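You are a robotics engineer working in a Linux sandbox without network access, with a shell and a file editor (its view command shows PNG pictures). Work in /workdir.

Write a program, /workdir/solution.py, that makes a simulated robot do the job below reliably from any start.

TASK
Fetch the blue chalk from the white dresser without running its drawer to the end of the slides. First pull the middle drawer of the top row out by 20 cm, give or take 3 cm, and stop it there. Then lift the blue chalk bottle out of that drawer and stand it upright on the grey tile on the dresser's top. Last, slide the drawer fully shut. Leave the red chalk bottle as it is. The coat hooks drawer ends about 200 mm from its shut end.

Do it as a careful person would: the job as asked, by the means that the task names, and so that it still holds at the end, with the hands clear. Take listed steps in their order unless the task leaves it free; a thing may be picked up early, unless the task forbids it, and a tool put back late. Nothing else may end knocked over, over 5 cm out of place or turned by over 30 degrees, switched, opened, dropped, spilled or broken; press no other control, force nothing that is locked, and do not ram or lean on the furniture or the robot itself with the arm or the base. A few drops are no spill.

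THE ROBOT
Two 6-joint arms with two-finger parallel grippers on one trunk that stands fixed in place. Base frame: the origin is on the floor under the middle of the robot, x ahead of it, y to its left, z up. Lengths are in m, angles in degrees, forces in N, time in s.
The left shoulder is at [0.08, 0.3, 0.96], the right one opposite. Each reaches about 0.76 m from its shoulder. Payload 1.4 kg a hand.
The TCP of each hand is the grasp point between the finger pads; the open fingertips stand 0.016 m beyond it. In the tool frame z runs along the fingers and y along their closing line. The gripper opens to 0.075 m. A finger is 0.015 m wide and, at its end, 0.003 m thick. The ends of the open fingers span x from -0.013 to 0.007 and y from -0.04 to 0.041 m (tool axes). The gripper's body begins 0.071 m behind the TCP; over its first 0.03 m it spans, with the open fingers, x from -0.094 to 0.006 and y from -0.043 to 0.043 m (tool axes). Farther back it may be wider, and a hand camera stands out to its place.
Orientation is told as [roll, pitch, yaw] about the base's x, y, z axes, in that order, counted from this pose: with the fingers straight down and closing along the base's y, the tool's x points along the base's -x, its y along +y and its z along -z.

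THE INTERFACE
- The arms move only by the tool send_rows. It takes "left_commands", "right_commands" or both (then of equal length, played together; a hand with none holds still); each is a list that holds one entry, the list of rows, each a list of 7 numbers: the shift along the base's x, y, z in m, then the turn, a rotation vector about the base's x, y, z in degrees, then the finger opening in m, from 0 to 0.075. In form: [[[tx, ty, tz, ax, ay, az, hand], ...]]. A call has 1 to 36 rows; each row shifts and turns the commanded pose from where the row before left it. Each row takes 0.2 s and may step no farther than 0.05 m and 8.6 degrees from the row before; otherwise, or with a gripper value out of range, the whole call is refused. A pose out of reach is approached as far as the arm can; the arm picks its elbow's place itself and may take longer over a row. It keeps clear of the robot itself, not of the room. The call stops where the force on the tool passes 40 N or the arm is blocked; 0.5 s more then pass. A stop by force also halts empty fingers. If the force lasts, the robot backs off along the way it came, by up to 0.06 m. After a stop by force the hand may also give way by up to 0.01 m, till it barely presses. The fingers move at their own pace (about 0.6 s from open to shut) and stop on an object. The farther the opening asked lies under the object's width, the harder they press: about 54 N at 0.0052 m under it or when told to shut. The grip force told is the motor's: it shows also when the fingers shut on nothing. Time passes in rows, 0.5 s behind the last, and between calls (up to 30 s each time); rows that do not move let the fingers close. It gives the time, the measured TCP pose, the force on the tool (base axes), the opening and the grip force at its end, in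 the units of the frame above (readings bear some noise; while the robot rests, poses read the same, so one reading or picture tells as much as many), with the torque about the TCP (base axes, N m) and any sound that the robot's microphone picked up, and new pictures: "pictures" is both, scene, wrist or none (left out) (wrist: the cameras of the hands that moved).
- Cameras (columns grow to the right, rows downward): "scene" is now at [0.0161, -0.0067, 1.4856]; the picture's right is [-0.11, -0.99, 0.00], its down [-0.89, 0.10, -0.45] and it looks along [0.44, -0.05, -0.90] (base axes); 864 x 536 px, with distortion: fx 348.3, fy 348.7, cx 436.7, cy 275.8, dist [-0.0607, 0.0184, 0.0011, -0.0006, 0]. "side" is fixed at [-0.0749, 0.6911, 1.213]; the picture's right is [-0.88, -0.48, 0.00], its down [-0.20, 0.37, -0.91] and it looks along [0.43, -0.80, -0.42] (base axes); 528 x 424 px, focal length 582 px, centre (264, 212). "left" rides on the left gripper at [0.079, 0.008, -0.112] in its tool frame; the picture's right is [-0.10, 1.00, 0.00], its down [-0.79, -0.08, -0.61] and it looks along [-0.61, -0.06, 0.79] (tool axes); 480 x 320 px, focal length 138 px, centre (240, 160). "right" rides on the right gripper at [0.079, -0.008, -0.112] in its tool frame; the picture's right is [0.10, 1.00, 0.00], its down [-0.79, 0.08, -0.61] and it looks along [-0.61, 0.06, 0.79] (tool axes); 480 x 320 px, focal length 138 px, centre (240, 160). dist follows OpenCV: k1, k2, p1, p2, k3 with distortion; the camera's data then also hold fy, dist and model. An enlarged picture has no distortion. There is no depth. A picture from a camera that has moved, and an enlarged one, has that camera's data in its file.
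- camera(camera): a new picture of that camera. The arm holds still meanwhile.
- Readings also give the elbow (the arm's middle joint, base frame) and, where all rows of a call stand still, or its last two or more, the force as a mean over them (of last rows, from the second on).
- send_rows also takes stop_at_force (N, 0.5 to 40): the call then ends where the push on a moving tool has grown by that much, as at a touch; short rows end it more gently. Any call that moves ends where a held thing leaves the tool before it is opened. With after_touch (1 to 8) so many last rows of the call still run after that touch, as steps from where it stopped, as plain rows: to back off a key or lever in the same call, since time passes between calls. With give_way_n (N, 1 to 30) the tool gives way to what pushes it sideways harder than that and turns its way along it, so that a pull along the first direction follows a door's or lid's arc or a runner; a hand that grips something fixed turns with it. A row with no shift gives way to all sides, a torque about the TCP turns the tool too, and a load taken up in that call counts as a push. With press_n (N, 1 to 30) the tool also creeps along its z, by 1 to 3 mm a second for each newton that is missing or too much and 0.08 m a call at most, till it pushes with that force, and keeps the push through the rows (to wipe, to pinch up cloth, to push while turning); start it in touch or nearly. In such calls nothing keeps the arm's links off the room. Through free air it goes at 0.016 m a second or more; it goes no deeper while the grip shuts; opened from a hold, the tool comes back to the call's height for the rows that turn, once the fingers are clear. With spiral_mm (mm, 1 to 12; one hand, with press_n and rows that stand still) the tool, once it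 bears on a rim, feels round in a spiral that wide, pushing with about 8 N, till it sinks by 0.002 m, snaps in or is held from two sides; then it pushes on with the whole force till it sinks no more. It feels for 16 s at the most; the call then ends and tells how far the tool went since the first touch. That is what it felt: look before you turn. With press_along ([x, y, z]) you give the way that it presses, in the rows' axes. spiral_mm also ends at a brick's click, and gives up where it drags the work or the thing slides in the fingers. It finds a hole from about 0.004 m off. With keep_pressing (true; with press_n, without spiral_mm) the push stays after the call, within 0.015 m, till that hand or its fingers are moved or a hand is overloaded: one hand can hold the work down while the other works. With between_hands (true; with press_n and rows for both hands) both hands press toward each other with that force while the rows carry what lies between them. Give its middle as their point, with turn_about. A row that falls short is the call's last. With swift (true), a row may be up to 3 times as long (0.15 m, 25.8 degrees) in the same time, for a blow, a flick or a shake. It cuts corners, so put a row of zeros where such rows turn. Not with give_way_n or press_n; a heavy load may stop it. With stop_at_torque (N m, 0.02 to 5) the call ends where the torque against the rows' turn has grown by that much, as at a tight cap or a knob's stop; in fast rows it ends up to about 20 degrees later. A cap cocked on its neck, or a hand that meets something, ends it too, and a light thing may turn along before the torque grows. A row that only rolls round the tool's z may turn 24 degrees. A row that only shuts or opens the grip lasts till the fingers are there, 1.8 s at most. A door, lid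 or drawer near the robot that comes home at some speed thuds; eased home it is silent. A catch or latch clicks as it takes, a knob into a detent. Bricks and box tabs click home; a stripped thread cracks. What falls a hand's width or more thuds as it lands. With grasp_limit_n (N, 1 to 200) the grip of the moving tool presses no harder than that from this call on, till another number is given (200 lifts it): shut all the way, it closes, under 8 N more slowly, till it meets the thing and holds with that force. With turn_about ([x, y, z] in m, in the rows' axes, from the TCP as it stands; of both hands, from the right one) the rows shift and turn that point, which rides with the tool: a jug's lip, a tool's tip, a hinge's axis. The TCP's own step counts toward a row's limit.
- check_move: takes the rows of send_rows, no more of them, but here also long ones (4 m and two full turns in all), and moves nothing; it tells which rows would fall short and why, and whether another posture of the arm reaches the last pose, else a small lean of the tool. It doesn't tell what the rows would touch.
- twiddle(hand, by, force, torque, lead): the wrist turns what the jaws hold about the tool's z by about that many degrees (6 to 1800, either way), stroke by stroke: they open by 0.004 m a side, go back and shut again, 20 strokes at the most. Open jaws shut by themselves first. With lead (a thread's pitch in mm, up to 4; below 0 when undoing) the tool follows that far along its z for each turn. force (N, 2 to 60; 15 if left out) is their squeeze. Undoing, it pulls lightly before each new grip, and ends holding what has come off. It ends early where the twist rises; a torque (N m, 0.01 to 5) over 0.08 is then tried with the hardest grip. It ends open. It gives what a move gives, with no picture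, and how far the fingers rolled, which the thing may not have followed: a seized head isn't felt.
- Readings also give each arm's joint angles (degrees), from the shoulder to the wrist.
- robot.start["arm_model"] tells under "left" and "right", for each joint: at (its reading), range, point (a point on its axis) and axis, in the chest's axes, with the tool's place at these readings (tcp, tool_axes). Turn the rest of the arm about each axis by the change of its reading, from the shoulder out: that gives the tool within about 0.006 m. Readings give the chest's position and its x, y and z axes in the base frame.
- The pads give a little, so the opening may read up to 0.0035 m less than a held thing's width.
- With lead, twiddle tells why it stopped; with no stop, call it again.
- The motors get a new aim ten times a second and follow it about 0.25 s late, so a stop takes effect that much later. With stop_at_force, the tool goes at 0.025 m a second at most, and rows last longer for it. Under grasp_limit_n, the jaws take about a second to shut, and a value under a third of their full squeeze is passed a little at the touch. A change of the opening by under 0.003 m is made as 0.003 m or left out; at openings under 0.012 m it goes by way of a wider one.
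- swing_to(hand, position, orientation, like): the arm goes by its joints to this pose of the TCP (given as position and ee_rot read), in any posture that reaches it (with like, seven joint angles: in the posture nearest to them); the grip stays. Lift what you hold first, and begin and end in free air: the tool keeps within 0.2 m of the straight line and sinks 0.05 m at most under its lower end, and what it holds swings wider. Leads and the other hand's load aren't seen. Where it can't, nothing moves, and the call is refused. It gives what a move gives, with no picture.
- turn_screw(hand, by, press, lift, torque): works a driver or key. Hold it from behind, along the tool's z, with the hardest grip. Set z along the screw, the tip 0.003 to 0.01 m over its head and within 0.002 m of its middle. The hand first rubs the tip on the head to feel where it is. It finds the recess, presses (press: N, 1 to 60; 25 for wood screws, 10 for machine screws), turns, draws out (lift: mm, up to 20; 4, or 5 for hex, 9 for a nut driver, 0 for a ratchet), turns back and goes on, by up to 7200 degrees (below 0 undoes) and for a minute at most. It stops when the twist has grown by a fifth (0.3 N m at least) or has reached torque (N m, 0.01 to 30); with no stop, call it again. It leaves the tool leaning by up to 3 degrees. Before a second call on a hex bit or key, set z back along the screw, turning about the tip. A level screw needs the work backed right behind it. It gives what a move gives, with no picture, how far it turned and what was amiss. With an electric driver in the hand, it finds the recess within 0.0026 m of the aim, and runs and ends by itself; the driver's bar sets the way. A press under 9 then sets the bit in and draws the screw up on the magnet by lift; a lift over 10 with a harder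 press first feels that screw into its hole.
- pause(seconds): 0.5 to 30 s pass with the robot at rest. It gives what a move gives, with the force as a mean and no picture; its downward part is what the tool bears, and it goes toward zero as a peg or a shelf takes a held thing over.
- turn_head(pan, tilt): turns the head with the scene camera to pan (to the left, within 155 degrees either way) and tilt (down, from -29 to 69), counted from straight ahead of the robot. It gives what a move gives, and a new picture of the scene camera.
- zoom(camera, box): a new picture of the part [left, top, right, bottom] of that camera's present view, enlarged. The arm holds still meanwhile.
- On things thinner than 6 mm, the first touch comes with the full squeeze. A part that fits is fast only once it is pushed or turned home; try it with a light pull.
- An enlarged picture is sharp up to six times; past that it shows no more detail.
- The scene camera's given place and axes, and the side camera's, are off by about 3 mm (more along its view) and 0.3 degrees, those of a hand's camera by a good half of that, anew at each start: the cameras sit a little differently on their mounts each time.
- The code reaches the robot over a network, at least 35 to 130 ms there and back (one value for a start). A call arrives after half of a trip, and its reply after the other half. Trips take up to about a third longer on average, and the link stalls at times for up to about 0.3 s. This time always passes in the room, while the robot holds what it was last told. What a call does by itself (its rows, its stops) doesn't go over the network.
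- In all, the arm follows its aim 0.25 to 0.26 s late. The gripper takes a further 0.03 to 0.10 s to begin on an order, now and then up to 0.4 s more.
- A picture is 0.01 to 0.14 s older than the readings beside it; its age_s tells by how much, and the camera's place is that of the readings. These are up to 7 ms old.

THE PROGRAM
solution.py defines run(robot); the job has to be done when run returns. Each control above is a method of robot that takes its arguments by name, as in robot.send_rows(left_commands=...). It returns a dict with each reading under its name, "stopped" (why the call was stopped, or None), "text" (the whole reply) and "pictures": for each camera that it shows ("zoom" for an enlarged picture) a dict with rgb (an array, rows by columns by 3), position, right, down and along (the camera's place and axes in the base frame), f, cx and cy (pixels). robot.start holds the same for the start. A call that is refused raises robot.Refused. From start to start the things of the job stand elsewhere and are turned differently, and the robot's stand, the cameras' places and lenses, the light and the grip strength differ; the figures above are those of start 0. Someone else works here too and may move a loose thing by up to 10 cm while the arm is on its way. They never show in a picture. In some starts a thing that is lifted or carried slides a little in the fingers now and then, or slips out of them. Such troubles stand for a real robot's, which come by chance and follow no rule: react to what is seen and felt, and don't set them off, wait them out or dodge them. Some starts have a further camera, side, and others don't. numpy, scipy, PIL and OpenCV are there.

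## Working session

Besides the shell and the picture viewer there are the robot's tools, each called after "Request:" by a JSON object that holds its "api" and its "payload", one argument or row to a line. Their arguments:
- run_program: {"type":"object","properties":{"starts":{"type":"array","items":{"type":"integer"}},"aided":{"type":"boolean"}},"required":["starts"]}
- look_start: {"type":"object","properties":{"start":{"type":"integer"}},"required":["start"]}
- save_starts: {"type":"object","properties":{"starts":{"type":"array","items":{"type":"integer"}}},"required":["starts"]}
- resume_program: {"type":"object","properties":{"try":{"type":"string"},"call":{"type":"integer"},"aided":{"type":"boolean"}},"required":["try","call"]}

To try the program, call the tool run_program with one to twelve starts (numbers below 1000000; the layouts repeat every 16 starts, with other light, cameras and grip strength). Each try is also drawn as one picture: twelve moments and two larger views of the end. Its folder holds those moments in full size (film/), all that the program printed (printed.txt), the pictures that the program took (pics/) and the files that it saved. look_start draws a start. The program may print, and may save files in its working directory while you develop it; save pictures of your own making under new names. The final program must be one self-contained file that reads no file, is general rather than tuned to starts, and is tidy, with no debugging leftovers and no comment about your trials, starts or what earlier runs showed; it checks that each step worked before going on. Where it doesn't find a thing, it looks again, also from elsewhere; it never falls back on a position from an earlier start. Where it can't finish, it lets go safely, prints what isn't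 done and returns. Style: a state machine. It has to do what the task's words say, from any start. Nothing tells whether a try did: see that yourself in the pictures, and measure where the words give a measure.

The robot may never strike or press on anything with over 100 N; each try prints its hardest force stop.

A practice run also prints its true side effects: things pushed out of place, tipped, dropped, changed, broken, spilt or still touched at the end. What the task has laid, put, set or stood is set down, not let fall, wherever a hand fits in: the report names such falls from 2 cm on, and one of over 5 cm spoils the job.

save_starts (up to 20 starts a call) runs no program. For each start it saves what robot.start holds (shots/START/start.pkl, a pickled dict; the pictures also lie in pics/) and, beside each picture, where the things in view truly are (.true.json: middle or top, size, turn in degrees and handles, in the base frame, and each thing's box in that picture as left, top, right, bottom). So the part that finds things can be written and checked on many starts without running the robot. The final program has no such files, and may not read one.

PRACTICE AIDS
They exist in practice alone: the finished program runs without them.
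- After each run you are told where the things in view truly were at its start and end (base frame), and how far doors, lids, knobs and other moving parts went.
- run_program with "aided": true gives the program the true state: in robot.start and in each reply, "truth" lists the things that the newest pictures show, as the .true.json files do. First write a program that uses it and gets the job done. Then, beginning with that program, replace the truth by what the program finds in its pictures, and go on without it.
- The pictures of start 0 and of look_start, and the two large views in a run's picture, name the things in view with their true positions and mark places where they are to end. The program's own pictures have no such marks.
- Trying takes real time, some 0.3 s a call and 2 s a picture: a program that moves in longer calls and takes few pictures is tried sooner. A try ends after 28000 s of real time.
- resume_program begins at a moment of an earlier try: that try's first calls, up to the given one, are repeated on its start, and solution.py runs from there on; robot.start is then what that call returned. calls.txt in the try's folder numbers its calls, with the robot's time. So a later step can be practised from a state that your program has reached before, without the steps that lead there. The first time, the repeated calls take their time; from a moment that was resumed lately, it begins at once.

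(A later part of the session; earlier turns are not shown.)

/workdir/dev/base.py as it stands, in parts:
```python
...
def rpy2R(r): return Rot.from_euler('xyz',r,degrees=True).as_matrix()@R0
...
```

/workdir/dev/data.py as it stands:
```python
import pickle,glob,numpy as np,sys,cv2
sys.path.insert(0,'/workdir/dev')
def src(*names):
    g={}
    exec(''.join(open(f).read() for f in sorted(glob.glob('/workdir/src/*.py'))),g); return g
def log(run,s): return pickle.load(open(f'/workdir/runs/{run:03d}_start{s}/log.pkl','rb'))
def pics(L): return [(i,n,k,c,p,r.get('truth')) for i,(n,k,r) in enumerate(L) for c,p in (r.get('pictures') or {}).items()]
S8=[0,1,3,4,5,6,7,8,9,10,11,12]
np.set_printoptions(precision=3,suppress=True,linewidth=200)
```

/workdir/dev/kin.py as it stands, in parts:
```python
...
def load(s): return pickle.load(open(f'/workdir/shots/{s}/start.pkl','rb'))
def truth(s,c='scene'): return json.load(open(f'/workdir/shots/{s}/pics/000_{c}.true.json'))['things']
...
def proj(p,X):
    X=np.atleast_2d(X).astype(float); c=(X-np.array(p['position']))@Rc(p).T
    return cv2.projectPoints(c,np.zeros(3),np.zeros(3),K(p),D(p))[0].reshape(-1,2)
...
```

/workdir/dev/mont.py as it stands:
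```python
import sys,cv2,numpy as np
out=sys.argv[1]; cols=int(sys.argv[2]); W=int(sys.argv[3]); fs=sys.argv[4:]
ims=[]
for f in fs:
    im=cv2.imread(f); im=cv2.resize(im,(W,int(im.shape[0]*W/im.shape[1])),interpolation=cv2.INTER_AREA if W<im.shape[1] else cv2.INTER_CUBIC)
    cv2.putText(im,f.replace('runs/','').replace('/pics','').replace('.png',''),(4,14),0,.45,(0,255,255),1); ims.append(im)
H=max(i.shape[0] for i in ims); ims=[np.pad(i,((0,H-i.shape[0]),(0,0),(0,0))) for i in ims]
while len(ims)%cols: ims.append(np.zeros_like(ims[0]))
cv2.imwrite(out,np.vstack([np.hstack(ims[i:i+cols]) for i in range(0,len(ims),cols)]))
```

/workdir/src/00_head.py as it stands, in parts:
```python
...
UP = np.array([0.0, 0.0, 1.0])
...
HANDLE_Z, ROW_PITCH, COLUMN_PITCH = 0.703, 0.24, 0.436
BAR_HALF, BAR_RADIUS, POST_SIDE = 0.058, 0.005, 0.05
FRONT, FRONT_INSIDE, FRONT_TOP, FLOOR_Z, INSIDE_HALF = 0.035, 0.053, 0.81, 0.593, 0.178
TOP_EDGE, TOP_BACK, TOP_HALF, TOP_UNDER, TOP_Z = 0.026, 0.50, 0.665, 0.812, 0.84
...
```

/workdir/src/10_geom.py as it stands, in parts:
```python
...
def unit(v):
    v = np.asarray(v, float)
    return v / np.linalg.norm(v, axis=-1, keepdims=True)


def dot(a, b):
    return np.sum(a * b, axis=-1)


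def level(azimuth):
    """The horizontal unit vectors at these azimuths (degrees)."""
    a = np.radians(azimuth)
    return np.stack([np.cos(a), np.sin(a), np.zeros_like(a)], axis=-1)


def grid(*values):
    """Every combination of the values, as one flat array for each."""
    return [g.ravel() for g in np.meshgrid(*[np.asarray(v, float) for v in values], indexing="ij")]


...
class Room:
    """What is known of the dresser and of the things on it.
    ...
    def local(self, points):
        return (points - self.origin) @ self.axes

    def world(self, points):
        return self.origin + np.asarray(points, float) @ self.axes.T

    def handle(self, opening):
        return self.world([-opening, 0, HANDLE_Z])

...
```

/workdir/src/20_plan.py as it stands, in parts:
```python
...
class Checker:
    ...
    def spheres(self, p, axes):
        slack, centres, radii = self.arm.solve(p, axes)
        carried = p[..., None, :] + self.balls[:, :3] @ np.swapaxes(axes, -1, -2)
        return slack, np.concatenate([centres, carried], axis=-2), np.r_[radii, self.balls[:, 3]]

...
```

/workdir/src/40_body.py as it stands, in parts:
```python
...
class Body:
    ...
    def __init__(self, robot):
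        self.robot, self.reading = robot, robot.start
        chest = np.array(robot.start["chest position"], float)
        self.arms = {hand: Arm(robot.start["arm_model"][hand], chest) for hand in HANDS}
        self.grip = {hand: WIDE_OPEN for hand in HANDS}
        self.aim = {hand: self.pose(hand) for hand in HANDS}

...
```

View /workdir/dev/a.png

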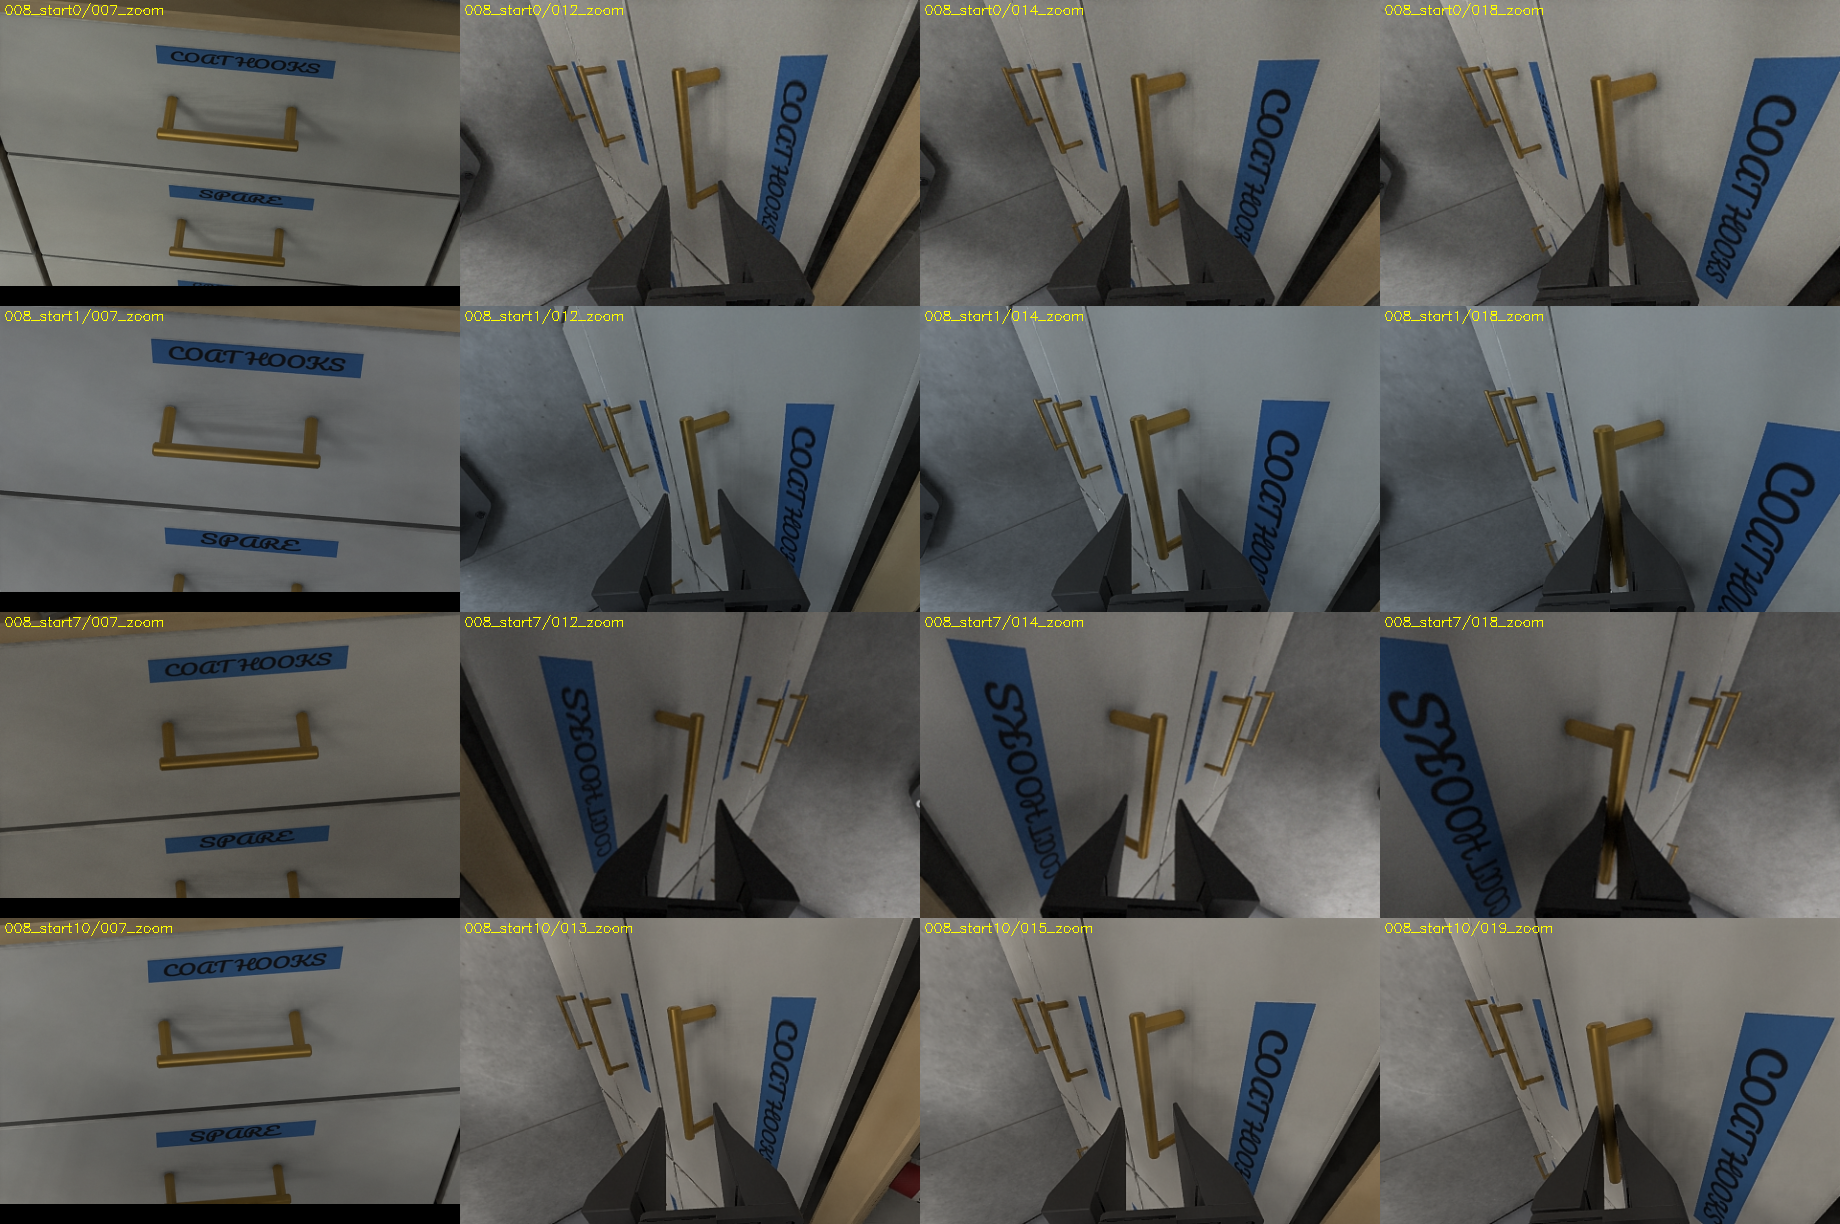

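```bash
cd /workdir/dev && cat > c1.py <<'E'
from data import *; import kin
for s in S8:
    L=log(8,s); P=[x for x in pics(L) if x[3]=='scene'][1]; p=P[4]; T=P[5]
    d=[t for t in T if t['name']=='coat hooks drawer'][0]; H=np.array(d['handles'][0]); n=-np.array(d['axis']); l=np.cross([0,0,1],n)
    def col(X):
        u,v=kin.proj(p,X)[0]; return cv2.getRectSubPix(p['rgb'],(3,3),(u,v)).reshape(-1,3).mean(0).round()
    g=lambda nm:np.array([t for t in T if nm in t['name']][-1]['centre'])
    print(s,sorted({t['name'] for t in T if 'drawer' not in t['name']}))
    print('   white',col(H+n*.035+l*.14),'wood',col(H+n*.07-l*.3+[0,0,.137]),'tile',col(g('floor tile')),'wall',col(H+n*.14-l*.48+[0,0,.165]),'brass',col(H), p['f'])
E
python3 c1.py; cd ..; f=""; for s in 1 4 5 6 8 9 11 12; do f="$f $(ls runs/008_start$s/pics/*_scene.png | tail -1)"; done; python3 dev/mont.py dev/b.png 2 800 $f
```

```text
0 ['floor tile', 'paint tin', 'wall tile', 'wood filler tub']
   white [188. 189. 179.] wood [118. 103.  76.] tile [66. 66. 60.] wall [97. 96. 88.] brass [142. 129.  95.] 348.3
1 ['floor tile']
   white [169. 173. 173.] wood [116. 104.  81.] tile [66. 66. 64.] wall [100. 101. 100.] brass [134. 116.  78.] 434.6
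3 ['floor tile', 'paint tin', 'wall tile', 'wood filler tub']
   white [215. 218. 213.] wood [142. 126.  96.] tile [66. 66. 62.] wall [120. 120. 114.] brass [156. 138.  95.] 451.0
4 ['floor tile', 'paint tin', 'wall tile']
   white [194. 186. 178.] wood [124. 104.  77.] tile [76. 72. 66.] wall [106. 100.  93.] brass [143. 116.  72.] 361.6
5 ['floor tile', 'paint tin', 'wall tile', 'wood filler tub']
   white [224. 226. 221.] wood [144. 127.  97.] tile [84. 83. 77.] wall [121. 121. 117.] brass [162. 139.  90.] 410.0
6 ['floor tile', 'paint tin', 'wall tile', 'wood filler tub']
   white [227. 215. 203.] wood [144. 118.  86.] tile [81. 75. 68.] wall [136. 126. 116.] brass [156. 133. 105.] 444.9
7 ['floor tile']
   white [151. 149. 138.] wood [101.  85.  62.] tile [65. 62. 55.] wall [89. 86. 79.] brass [123. 102.  64.] 417.3
8 ['floor tile', 'paint tin', 'wall tile', 'wood filler tub']
   white [178. 175. 171.] wood [115.  98.  75.] tile [71. 68. 65.] wall [104. 101.  98.] brass [132. 114.  87.] 389.4
9 ['floor tile', 'paint tin', 'wall tile', 'wood filler tub']
   white [208. 210. 204.] wood [143. 126.  97.] tile [76. 75. 71.] wall [129. 129. 124.] brass [166. 159. 141.] 364.6
10 ['floor tile', 'paint tin', 'wood filler tub']
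   white [170. 170. 164.] wood [111.  97.  73.] tile [54. 52. 49.] wall [103. 102.  97.] brass [131. 119.  96.] 399.5
11 ['floor tile']
   white [193. 192. 189.] wood [134. 116.  88.] tile [92. 90. 86.] wall [127. 125. 120.] brass [139. 114.  72.] 397.8
12 ['floor tile']
   white [176. 173. 169.] wood [119. 101.  77.] tile [79. 76. 73.] wall [99. 96. 94.] brass [136. 115.  81.] 365.7
```

View /workdir/dev/b.png

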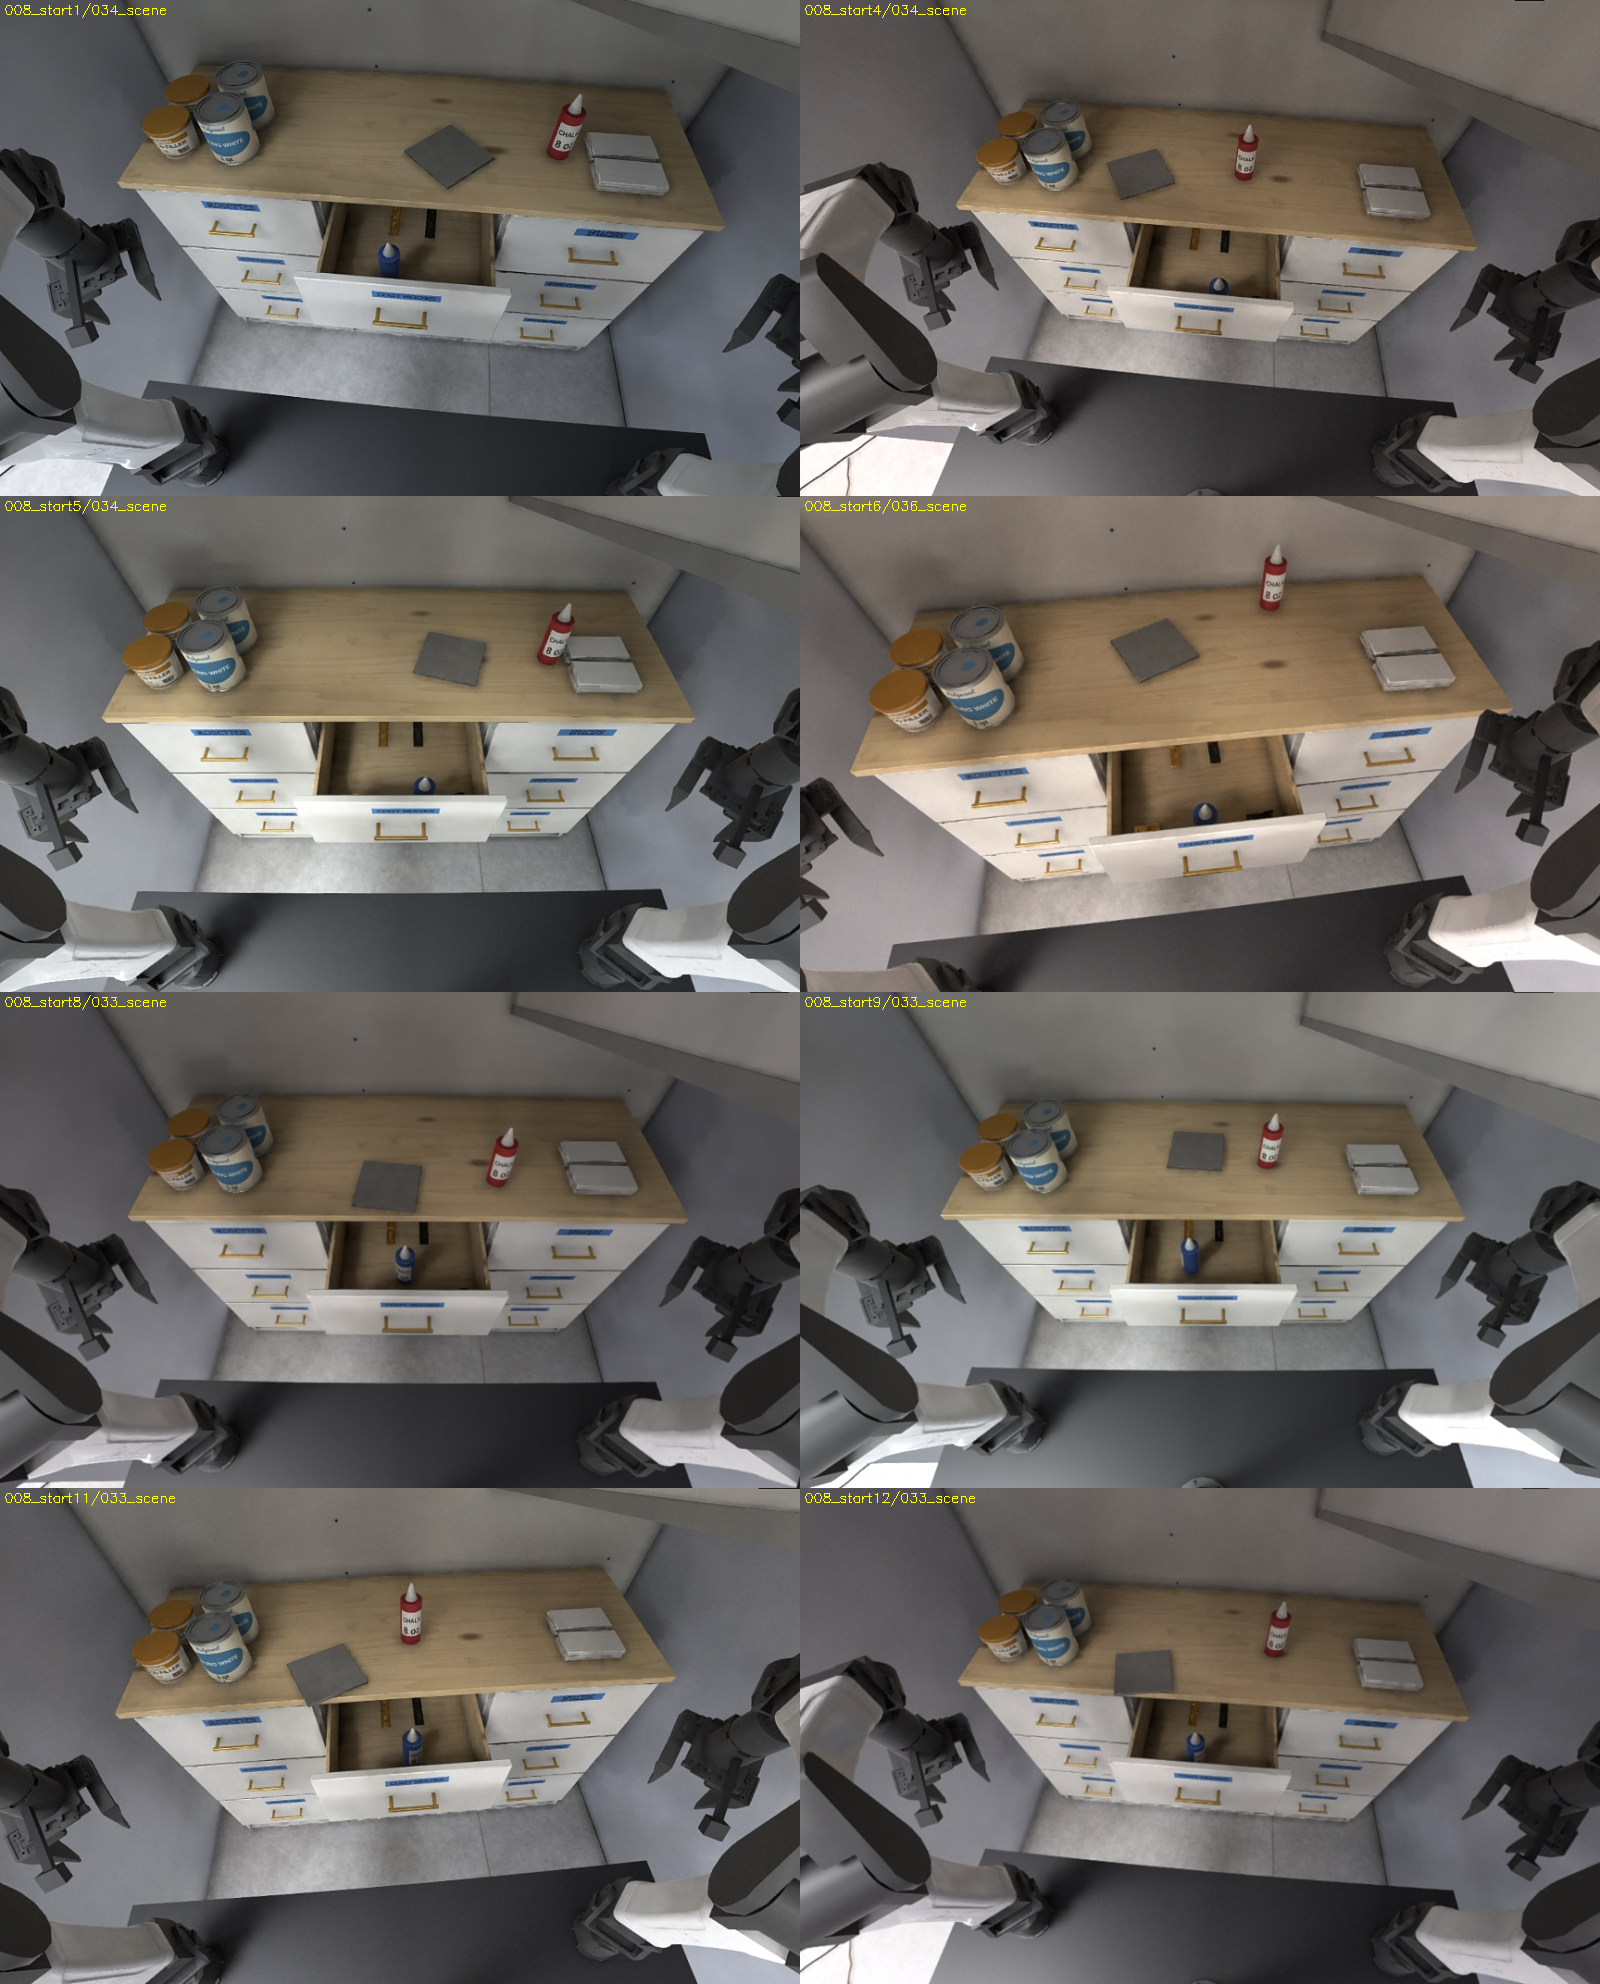

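```bash
cd /workdir && cat > src/30_see.py <<'E'


# --------------------------------------------------------------------------- sight

class View:
    """A picture: its colours, and the way from the room to its pixels and back."""

    def __init__(self, picture):
        self.position = np.array(picture["position"], float)
        self.axes = np.array([picture["right"], picture["down"], picture["along"]], float)
        self.focal = np.array([picture["f"], picture.get("fy", picture["f"])], float)
        self.centre = np.array([picture["cx"], picture["cy"]], float)
        self.distortion = np.array(picture.get("dist", np.zeros(5)), float)
        rgb = cv2.GaussianBlur(np.asarray(picture["rgb"], np.float32), (0, 0), 0.8)
        self.size = np.array(rgb.shape[1::-1])
        colour = np.log(rgb + 4)
        colour -= colour[..., 1:2]
        neutral = (np.abs(colour[..., 0] - colour[..., 2]) < 0.2) & (rgb[..., 1] > 50)
        if neutral.mean() > 0.03:
            colour -= np.median(colour[neutral], axis=0)
        self.light = rgb.mean(axis=-1)
        self.warmth = colour[..., 0] - colour[..., 2]
        self.blueness = colour[..., 2]

    def wood(self):
        return (self.warmth > 0.2) & (self.warmth < 0.68)

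    def brass(self):
        """How much each pixel looks like a thin yellow thing on a plain ground, from 0 to 1."""
        ground = cv2.morphologyEx(np.maximum(self.warmth, 0), cv2.MORPH_OPEN, np.ones((13, 13)))
        return np.clip((self.warmth - 2 * ground) / 0.5, 0, 1)

    def chalk_blue(self):
        blue = (self.warmth < -0.42) & (self.blueness > 0.27)
        return cv2.morphologyEx(blue.astype(np.uint8), cv2.MORPH_OPEN, np.ones((3, 3))) > 0

    def pixels(self, points):
        q = (points - self.position) @ self.axes.T
        x, y = np.moveaxis(np.clip(q[..., :2] / np.maximum(q[..., 2:], 1e-3), -3, 3), -1, 0)
        k1, k2, p1, p2, k3 = self.distortion
        r2 = x * x + y * y
        scale = 1 + np.polyval([k3, k2, k1, 0], np.minimum(r2, 2.5)) + 2 * (p1 * y + p2 * x)
        return np.stack([x * scale + p2 * r2, y * scale + p1 * r2], axis=-1) * self.focal + self.centre

    def rays(self, pixels):
        flat = (np.asarray(pixels, float) - self.centre) / self.focal
        flat = cv2.undistortPoints(flat.reshape(-1, 1, 2), np.eye(3), self.distortion).reshape(-1, 2)
        return unit(np.c_[flat, np.ones(len(flat))] @ self.axes)

    def at_height(self, rays, z):
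        return self.position + rays * (z - self.position[2]) / np.minimum(rays[..., 2:], -1e-3)

    def sample(self, image, points):
        """The image's values where the points appear; 0 outside the picture."""
        pixel = np.moveaxis(self.pixels(points), -1, 0)[::-1]
        return ndimage.map_coordinates(np.asarray(image, np.float32), pixel, order=1)

    def hidden(self, points, balls):
        """Which points lie outside the picture or behind one of the spheres."""
        pixel = self.pixels(points)
        hidden = ((pixel < 0) | (pixel > self.size - 1)).any(axis=-1)
        rays, depth = unit(points - self.position), np.linalg.norm(points - self.position, axis=-1)
        for ball in balls:
            offset = ball[:3] - self.position
            along = rays @ offset
            hidden |= (along > 0) & (along < depth + ball[3]) & (offset @ offset - along ** 2 < ball[3] ** 2)
        return hidden


def cylinder(a, b, radius):
    """Points on both rims of a cylinder."""
    across = np.linalg.svd(np.subtract([b], [a]))[2][1:]
    ring = radius * level(np.arange(0, 360, 12.0))[:, :2] @ across
    return np.vstack([a + ring, b + ring])


def outline_distance(position, rays, solids):
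    """How far (in metres, at the solids) rays from a camera pass outside convex solids."""
    found = []
    for points in solids:
        sight = unit(points - position).mean(axis=0)
        frame = np.vstack([np.linalg.svd([sight])[2][1:], unit(sight)])
        corners, flat = (points - position) @ frame.T, rays @ frame.T
        depth = corners[:, 2].mean()
        corners, flat = (v[:, :2] / np.maximum(v[:, 2:], 1e-3) for v in (corners, flat))
        hull = corners[cv2.convexHull(corners.astype(np.float32), returnPoints=False).ravel()]
        normals = unit((np.roll(hull, -1, axis=0) - hull)[:, ::-1] * [1, -1] + 1e-12)
        found.append(depth * (flat @ normals.T - dot(hull, normals)).max(axis=1))
    return np.min(found, axis=0)


def fit_outline(view, pixels, solids, pivot, doubt):
    """Shift and turn solids about a pivot till their outline runs through the pixels.

    doubt holds the expected size of the shift (m) and of the turn (radians) along each base axis.
    Pixels may lie inside the outline, where something covers a part, but hardly outside it.
    Returns the shift, the rotation matrix and the share of the pixels that lie on the outline.
    """
    rays = view.rays(pixels[::len(pixels) // 150 + 1])
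    doubt = np.asarray(doubt, float)
    grain = max(0.0007, np.linalg.norm(pivot - view.position) / view.focal[0])

    def misses(x):
        turn = Rotation.from_rotvec(x[3:] * doubt[3:]).as_matrix()
        return outline_distance(view.position, rays, [pivot + x[:3] * doubt[:3] + (s - pivot) @ turn.T for s in solids])

    def residuals(x, reach):
        miss = misses(x)
        soft = np.where(miss > 0, 3 * reach, reach)
        return np.r_[0.3 * miss / np.hypot(1, miss / soft) / reach, x]

    x = np.zeros(6)
    for reach in (12 * grain, 4 * grain, 1.5 * grain):
        x = least_squares(residuals, x, args=(reach,), diff_step=1e-3, xtol=1e-3, ftol=1e-4, max_nfev=25).x
    return x[:3] * doubt[:3], Rotation.from_rotvec(x[3:] * doubt[3:]).as_matrix(), np.mean(np.abs(misses(x)) < 2 * grain)


def outlines(mask):
    """The outer contours of a mask's patches, the largest first."""
    found = cv2.findContours(mask.astype(np.uint8), cv2.RETR_EXTERNAL, cv2.CHAIN_APPROX_NONE)[0]
    return [c[:, 0] for c in sorted(found, key=cv2.contourArea, reverse=True) if len(c) >= 12]


def find_dresser(view):
    """The dresser, from its three rows of three handles under a wooden top; None if not seen."""
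    brass, wood = view.brass(), view.wood()
    column, row, along = grid([-1, 0, 1], [0, 1, 2], np.linspace(-POST_SIDE, POST_SIDE, 5))
    bars = np.c_[0 * row, column * COLUMN_PITCH + along, HANDLE_Z - row * ROW_PITCH]
    depth, side = grid(np.linspace(0.05, 0.45, 4), np.linspace(-0.95, 0.95, 20))
    top, wood_expected = np.c_[depth, side, TOP_Z + 0 * side], np.where(np.abs(side) < TOP_HALF, 1, -1)

    def seen(image, local, poses):
        inward, left = level(poses[:, 2:]), level(poses[:, 2:] + 90)
        points = (poses * [1, 1, 0])[:, None] + inward * local[:, :1] + left * local[:, 1:2] + UP * local[:, 2:]
        return view.sample(image, points)

    patches = outlines(brass > 0.4)[:80]
    if not patches:
        return None
    places = view.at_height(view.rays([patch.mean(axis=0) for patch in patches]), HANDLE_Z)
    index, yaw = grid(range(len(places)), np.arange(-100, 101, 2))
    poses = np.c_[places[index.astype(int), :2], yaw]
    rating = seen(cv2.dilate(brass, np.ones((9, 9))), bars, poses).mean(axis=1)
    rating += 2 * (seen(wood, top, poses) * wood_expected).mean(axis=1)
    pose = poses[np.argmax(rating)]
    for step in (0.003, 0.001):
        poses = pose + step * np.column_stack(grid(*[range(-6, 7)] * 3)) * [1, 1, 150]
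        hits = seen(cv2.GaussianBlur(brass, (0, 0), 1.0), bars, poses)
        pose, hits = poses[np.argmax(hits.sum(axis=1))], hits[np.argmax(hits.sum(axis=1))]
    handles = hits.reshape(3, 3, -1).mean(axis=-1) > 0.25
    return Room(pose * [1, 1, 0], pose[2]) if handles.sum() >= 5 and handles[1, 0] else None


def rough_opening(view, room):
    """How far the drawer stands out, by where its handle shows; None if it doesn't."""
    openings = np.arange(-0.012, 0.34, 0.003)
    shape = [(0, y, HANDLE_Z) for y in np.linspace(-POST_SIDE, POST_SIDE, 7)]
    shape += [(x, y, HANDLE_Z) for x in (0.012, 0.024) for y in (-POST_SIDE, POST_SIDE)]
    hits = view.sample(view.brass(), room.world(shape) - room.inward * openings[:, None, None]).mean(axis=1)
    return openings[np.argmax(hits)] if hits.max() > 0.5 else None


def find_handle(view, room, opening, doubt):
    """The middle of the handle's bar, from a close view; None if it isn't seen."""
    rods = [([0, -BAR_HALF], [0, BAR_HALF])] + [([0, y], [FRONT, y]) for y in (-POST_SIDE, POST_SIDE)]
    solids = [cylinder(*room.world([[x - opening, y, HANDLE_Z] for x, y in rod]), BAR_RADIUS) for rod in rods]
    middle = room.handle(opening)
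    for patch in outlines(view.warmth > 0.5)[:8]:
        if np.percentile(outline_distance(view.position, view.rays(patch), solids), 90) < 0.035:
            shift, _, share = fit_outline(view, patch, solids, middle, doubt)
            if share > 0.7 and np.ptp(view.rays(patch) @ room.left) * np.linalg.norm(middle - view.position) > 0.06:
                return middle + shift
    return None
E
cat > dev/p1.py <<'E'
from data import *; import kin,time
g=src(); globals().update(g)
def tr(T):
    d=[t for t in T if t['name']=='coat hooks drawer'][0]; n=-np.array(d['axis']); return np.array(d['handles'][0]),np.degrees(np.arctan2(n[1],n[0])),d['now']
for s in range(16):
    t=time.time(); r=find_dresser(View(kin.load(s)['pictures']['scene'])); H,y,_=tr(kin.truth(s))
    print(s,None if r is None else ((r.handle(0)-H)*1000,round(r.yaw-y,1)),round(time.time()-t,2))
for s in S8:
    P=pics(log(8,s))[-8:]; H,y,_=tr(P[0][5]); r=find_dresser(View(P[0][4]))
    t=time.time(); h0=find_handle(View(P[1][4]),r,0,[.03,.03,1e-4,1e-4,1e-4,1e-4]); t=time.time()-t
    e0=r.handle(0)-H; r.origin=h0*[1,1,0]
    o=rough_opening(View(P[5][4]),r); h1=find_handle(View(P[6][4]),r,o,[.03,.03,1e-4,1e-4,1e-4,1e-4])
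    print(s,e0*1000,round(r.yaw-y,1),(h0-H)*1000,'rough',rough_opening(View(P[0][4]),r).round(3),o.round(3),-r.local(h1)[:2],tr(P[6][5])[2],round(t,2))
    L=log(8,s)
    for x in P[2:5]:
        t=time.time(); h=find_handle(View(x[4]),r,0,[.02]*3+[.08]*3); hand=x[2]['camera']; rd=L[x[0]][2]
        R=kin.rpy2R(rd[hand+'_ee_rot'])
        print('     ',None if h is None else ((h-H)@R*1000,(h-rd[hand+'_position'])@R*1000),round(time.time()-t,2))
E
cd dev; python3 p1.py
```

```text
0 (array([6.055, 2.93 , 0.   ]), np.float64(0.0)) 0.13
1 (array([-0.649, -4.714,  0.   ]), np.float64(-0.2)) 0.1
2 (array([ 1.847, -4.416,  0.   ]), np.float64(0.0)) 0.09
3 (array([3.884, 4.141, 0.   ]), np.float64(0.3)) 0.09
4 (array([-0.853,  4.565,  0.   ]), np.float64(0.0)) 0.09
5 (array([ 1.852, 12.15 ,  0.   ]), np.float64(0.0)) 0.09
6 (array([-6.027,  2.743,  0.   ]), np.float64(0.4)) 0.09
7 (array([ 2.109, -5.846,  0.   ]), np.float64(0.2)) 0.1
8 (array([-3.061, -5.929,  0.   ]), np.float64(-0.3)) 0.1
9 (array([11.581,  4.073,  0.   ]), np.float64(0.0)) 0.1
10 (array([6.838, 0.768, 0.   ]), np.float64(0.2)) 0.08
11 (array([ 0.625, -8.657,  0.   ]), np.float64(-0.3)) 0.09
12 (array([3.506, 5.284, 0.   ]), np.float64(0.0)) 0.1
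13 (array([4.601, 1.979, 0.   ]), np.float64(0.0)) 0.09
14 (array([2.06 , 1.853, 0.   ]), np.float64(-0.3)) 0.09
15 (array([ 8.316, -0.675,  0.   ]), np.float64(0.3)) 0.09
0 [6.606 5.441 0.   ] 0.0 [ 3.657  2.099 -0.   ] rough -0.0 0.201 [0.203 0.   ] 0.2022 0.09Traceback (most recent call last):
  File "/workdir/dev/p1.py", line 17, in <module>
    R=kin.rpy2R(rd[hand+'_ee_rot'])
                ~~^^^^^^^^^^^^^^^^
KeyError: 'left_ee_rot'
```

```bash
cd /workdir/dev && sed -i 's/rd=L\[x\[0\]\]\[2\]/rd=L[x[0]-1][2]/; s/^for s in range(16):/for s in range(0):/' p1.py && python3 p1.py; python3 -c "
from data import *
L=log(8,0); print({k:(v if k!='pictures' and k!='truth' else '') for k,v in L[6][2].items()}); print(L[5][2]['text'])"
```

```text
0 [6.606 5.441 0.   ] 0.0 [ 3.657  2.099 -0.   ] rough -0.0 0.201 [0.203 0.   ] 0.2022 0.1
      None 0.09
      None 0.11
      (array([ 9.438,  1.889, 12.164]), array([10.057,  1.527, 15.18 ])) 0.09
1 [-0.077 -4.003  0.   ] -0.2 [-2.031 -3.215 -0.   ] rough -0.0 0.198 [ 0.198 -0.   ] 0.1984 0.09
      None 0.14
      None 0.09
      (array([-10.567,   3.525,  -7.452]), array([-7.049,  2.249, -6.379])) 0.08
3 [3.225 4.583 0.   ] 0.3 [ 2.716  3.156 -0.   ] rough -0.0 0.195 [0.196 0.   ] 0.1938 0.11
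      None 0.1
      None 0.09
      None 0.08
4 [2.033 4.437 0.   ] 0.0 [ 0.404  0.563 -0.   ] rough -0.0 0.201 [ 0.201 -0.001] 0.2006 0.08
      None 0.09
      None 0.08
      None 0.11
{'stopped': None, 'text': '5.97 times; it has an f, cx and cy of its own', '5.97 times; it has an f, cx and cy of its own': '', 'truth': '', 'pictures': ''}
t: 9.1
left_position: [0.2413, 0.4525, 0.9596]
left_ee_rot: [0.3, -9.4, 40.1]
left_force: [0.7, 0.0, 0.1]
left_ft_torque: [0.04, 0.06, 0.07]
left_width: 0.075
left_grip_force: 0.1
left_joint angles: [-39.8, -6.6, 0.0, 114.5, 62.7, 90.4, 0.3]
left_elbow: [0.0522, 0.293, 1.222]
right_position: [0.2411, -0.4546, 0.9608]
right_ee_rot: [-0.3, -9.6, -40.0]
right_force: [2.1, -0.9, 1.4]
right_ft_torque: [-0.03, 0.06, -0.04]
right_width: 0.075
right_grip_force: 0.1
right_joint angles: [-40.2, -6.7, 0.0, 114.3, 62.7, 90.2, -0.2]
right_elbow: [0.0518, -0.293, 1.222]
chest position: [0.0, -0.0, 0.96]
chest axes: [[1.0, 0.0, 0.0], [0.0, 1.0, 0.0], [0.0, 0.0, 1.0]]
head pan, tilt: [6.1, 56.9]Traceback (most recent call last):
  File "/workdir/dev/p1.py", line 11, in <module>
    e0=r.handle(0)-H; r.origin=h0*[1,1,0]
                               ~~^~~~~~~~
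TypeError: can't multiply sequence by non-int of type 'NoneType'
```

```bash
cd /workdir/dev && cat > p2.py <<'E'
from data import *; import kin,time
g=src(); globals().update(g)
def tr(T):
    d=[t for t in T if t['name']=='coat hooks drawer'][0]; n=-np.array(d['axis']); return np.array(d['handles'][0]),np.degrees(np.arctan2(n[1],n[0])),d['now']
ims=[]
for s in (0,5,7):
    P=pics(log(8,s))[-8:]; H,y,_=tr(P[0][5]); room=Room(H*[1,1,0],y)
    for x in P[1:4]:
        v=View(x[4]); rods = [([0, -BAR_HALF], [0, BAR_HALF])] + [([0, y], [FRONT, y]) for y in (-POST_SIDE, POST_SIDE)]
        solids = [cylinder(*room.world([[x, y, HANDLE_Z] for x, y in rod]), BAR_RADIUS) for rod in rods]
        pa=min(outlines(v.warmth>.5)[:8],key=lambda p:np.median(outline_distance(v.position,v.rays(p),solids)))
        sh,R,share=fit_outline(v,pa,solids,H,[.02]*3+[.08]*3 if x[2]['camera']!='scene' else [.03,.03]+[1e-4]*4)
        print(s,sh*1000,Rotation.from_matrix(R).as_rotvec(degrees=True),share)
        k=3; im=cv2.resize(x[4]['rgb'][...,::-1],None,fx=k,fy=k,interpolation=cv2.INTER_CUBIC)
        for q in pa: cv2.circle(im,tuple((q*k+1).tolist()),1,(0,0,255),-1)
        for so in solids: cv2.polylines(im,[cv2.convexHull((v.pixels(H+sh+(so-H)@R.T)*k+1).astype(np.int32))],True,(0,255,0))
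        c=(pa.min(0)+pa.max(0))/2*k; w=np.ptp(pa,axis=0).max()*k*.65
        ims.append(cv2.resize(cv2.getRectSubPix(im,(int(2*w),int(2*w)),tuple(c)),(550,550),interpolation=cv2.INTER_AREA))
cv2.imwrite('a.png',np.vstack([np.hstack(ims[i:i+3]) for i in range(0,9,3)]))
E
python3 p2.py
```

```text
0 [ 3.654  2.095 -0.   ] [-0.  0.  0.] 0.7846153846153846
0 [ 6.587  9.596 -9.289] [ 0.134  0.471 -0.214] 0.6
0 [ 7.803 10.071 -8.837] [-0.535  0.669 -0.123] 0.6344827586206897
5 [ 0.972  7.894 -0.   ] [-0.  0.  0.] 0.5302013422818792
5 [ 6.942  6.753 -6.806] [-0.234  0.166  0.68 ] 0.5901639344262295
5 [ 9.265  4.69  -5.114] [-0.707  0.418  1.661] 0.5671641791044776
7 [-1.092 -4.991 -0.   ] [-0.  0.  0.] 0.7222222222222222
7 [1.773 8.042 2.353] [ 1.237  0.146 -0.287] 0.5853658536585366
7 [1.853 5.095 2.487] [ 1.391  0.15  -0.557] 0.5766423357664233
```

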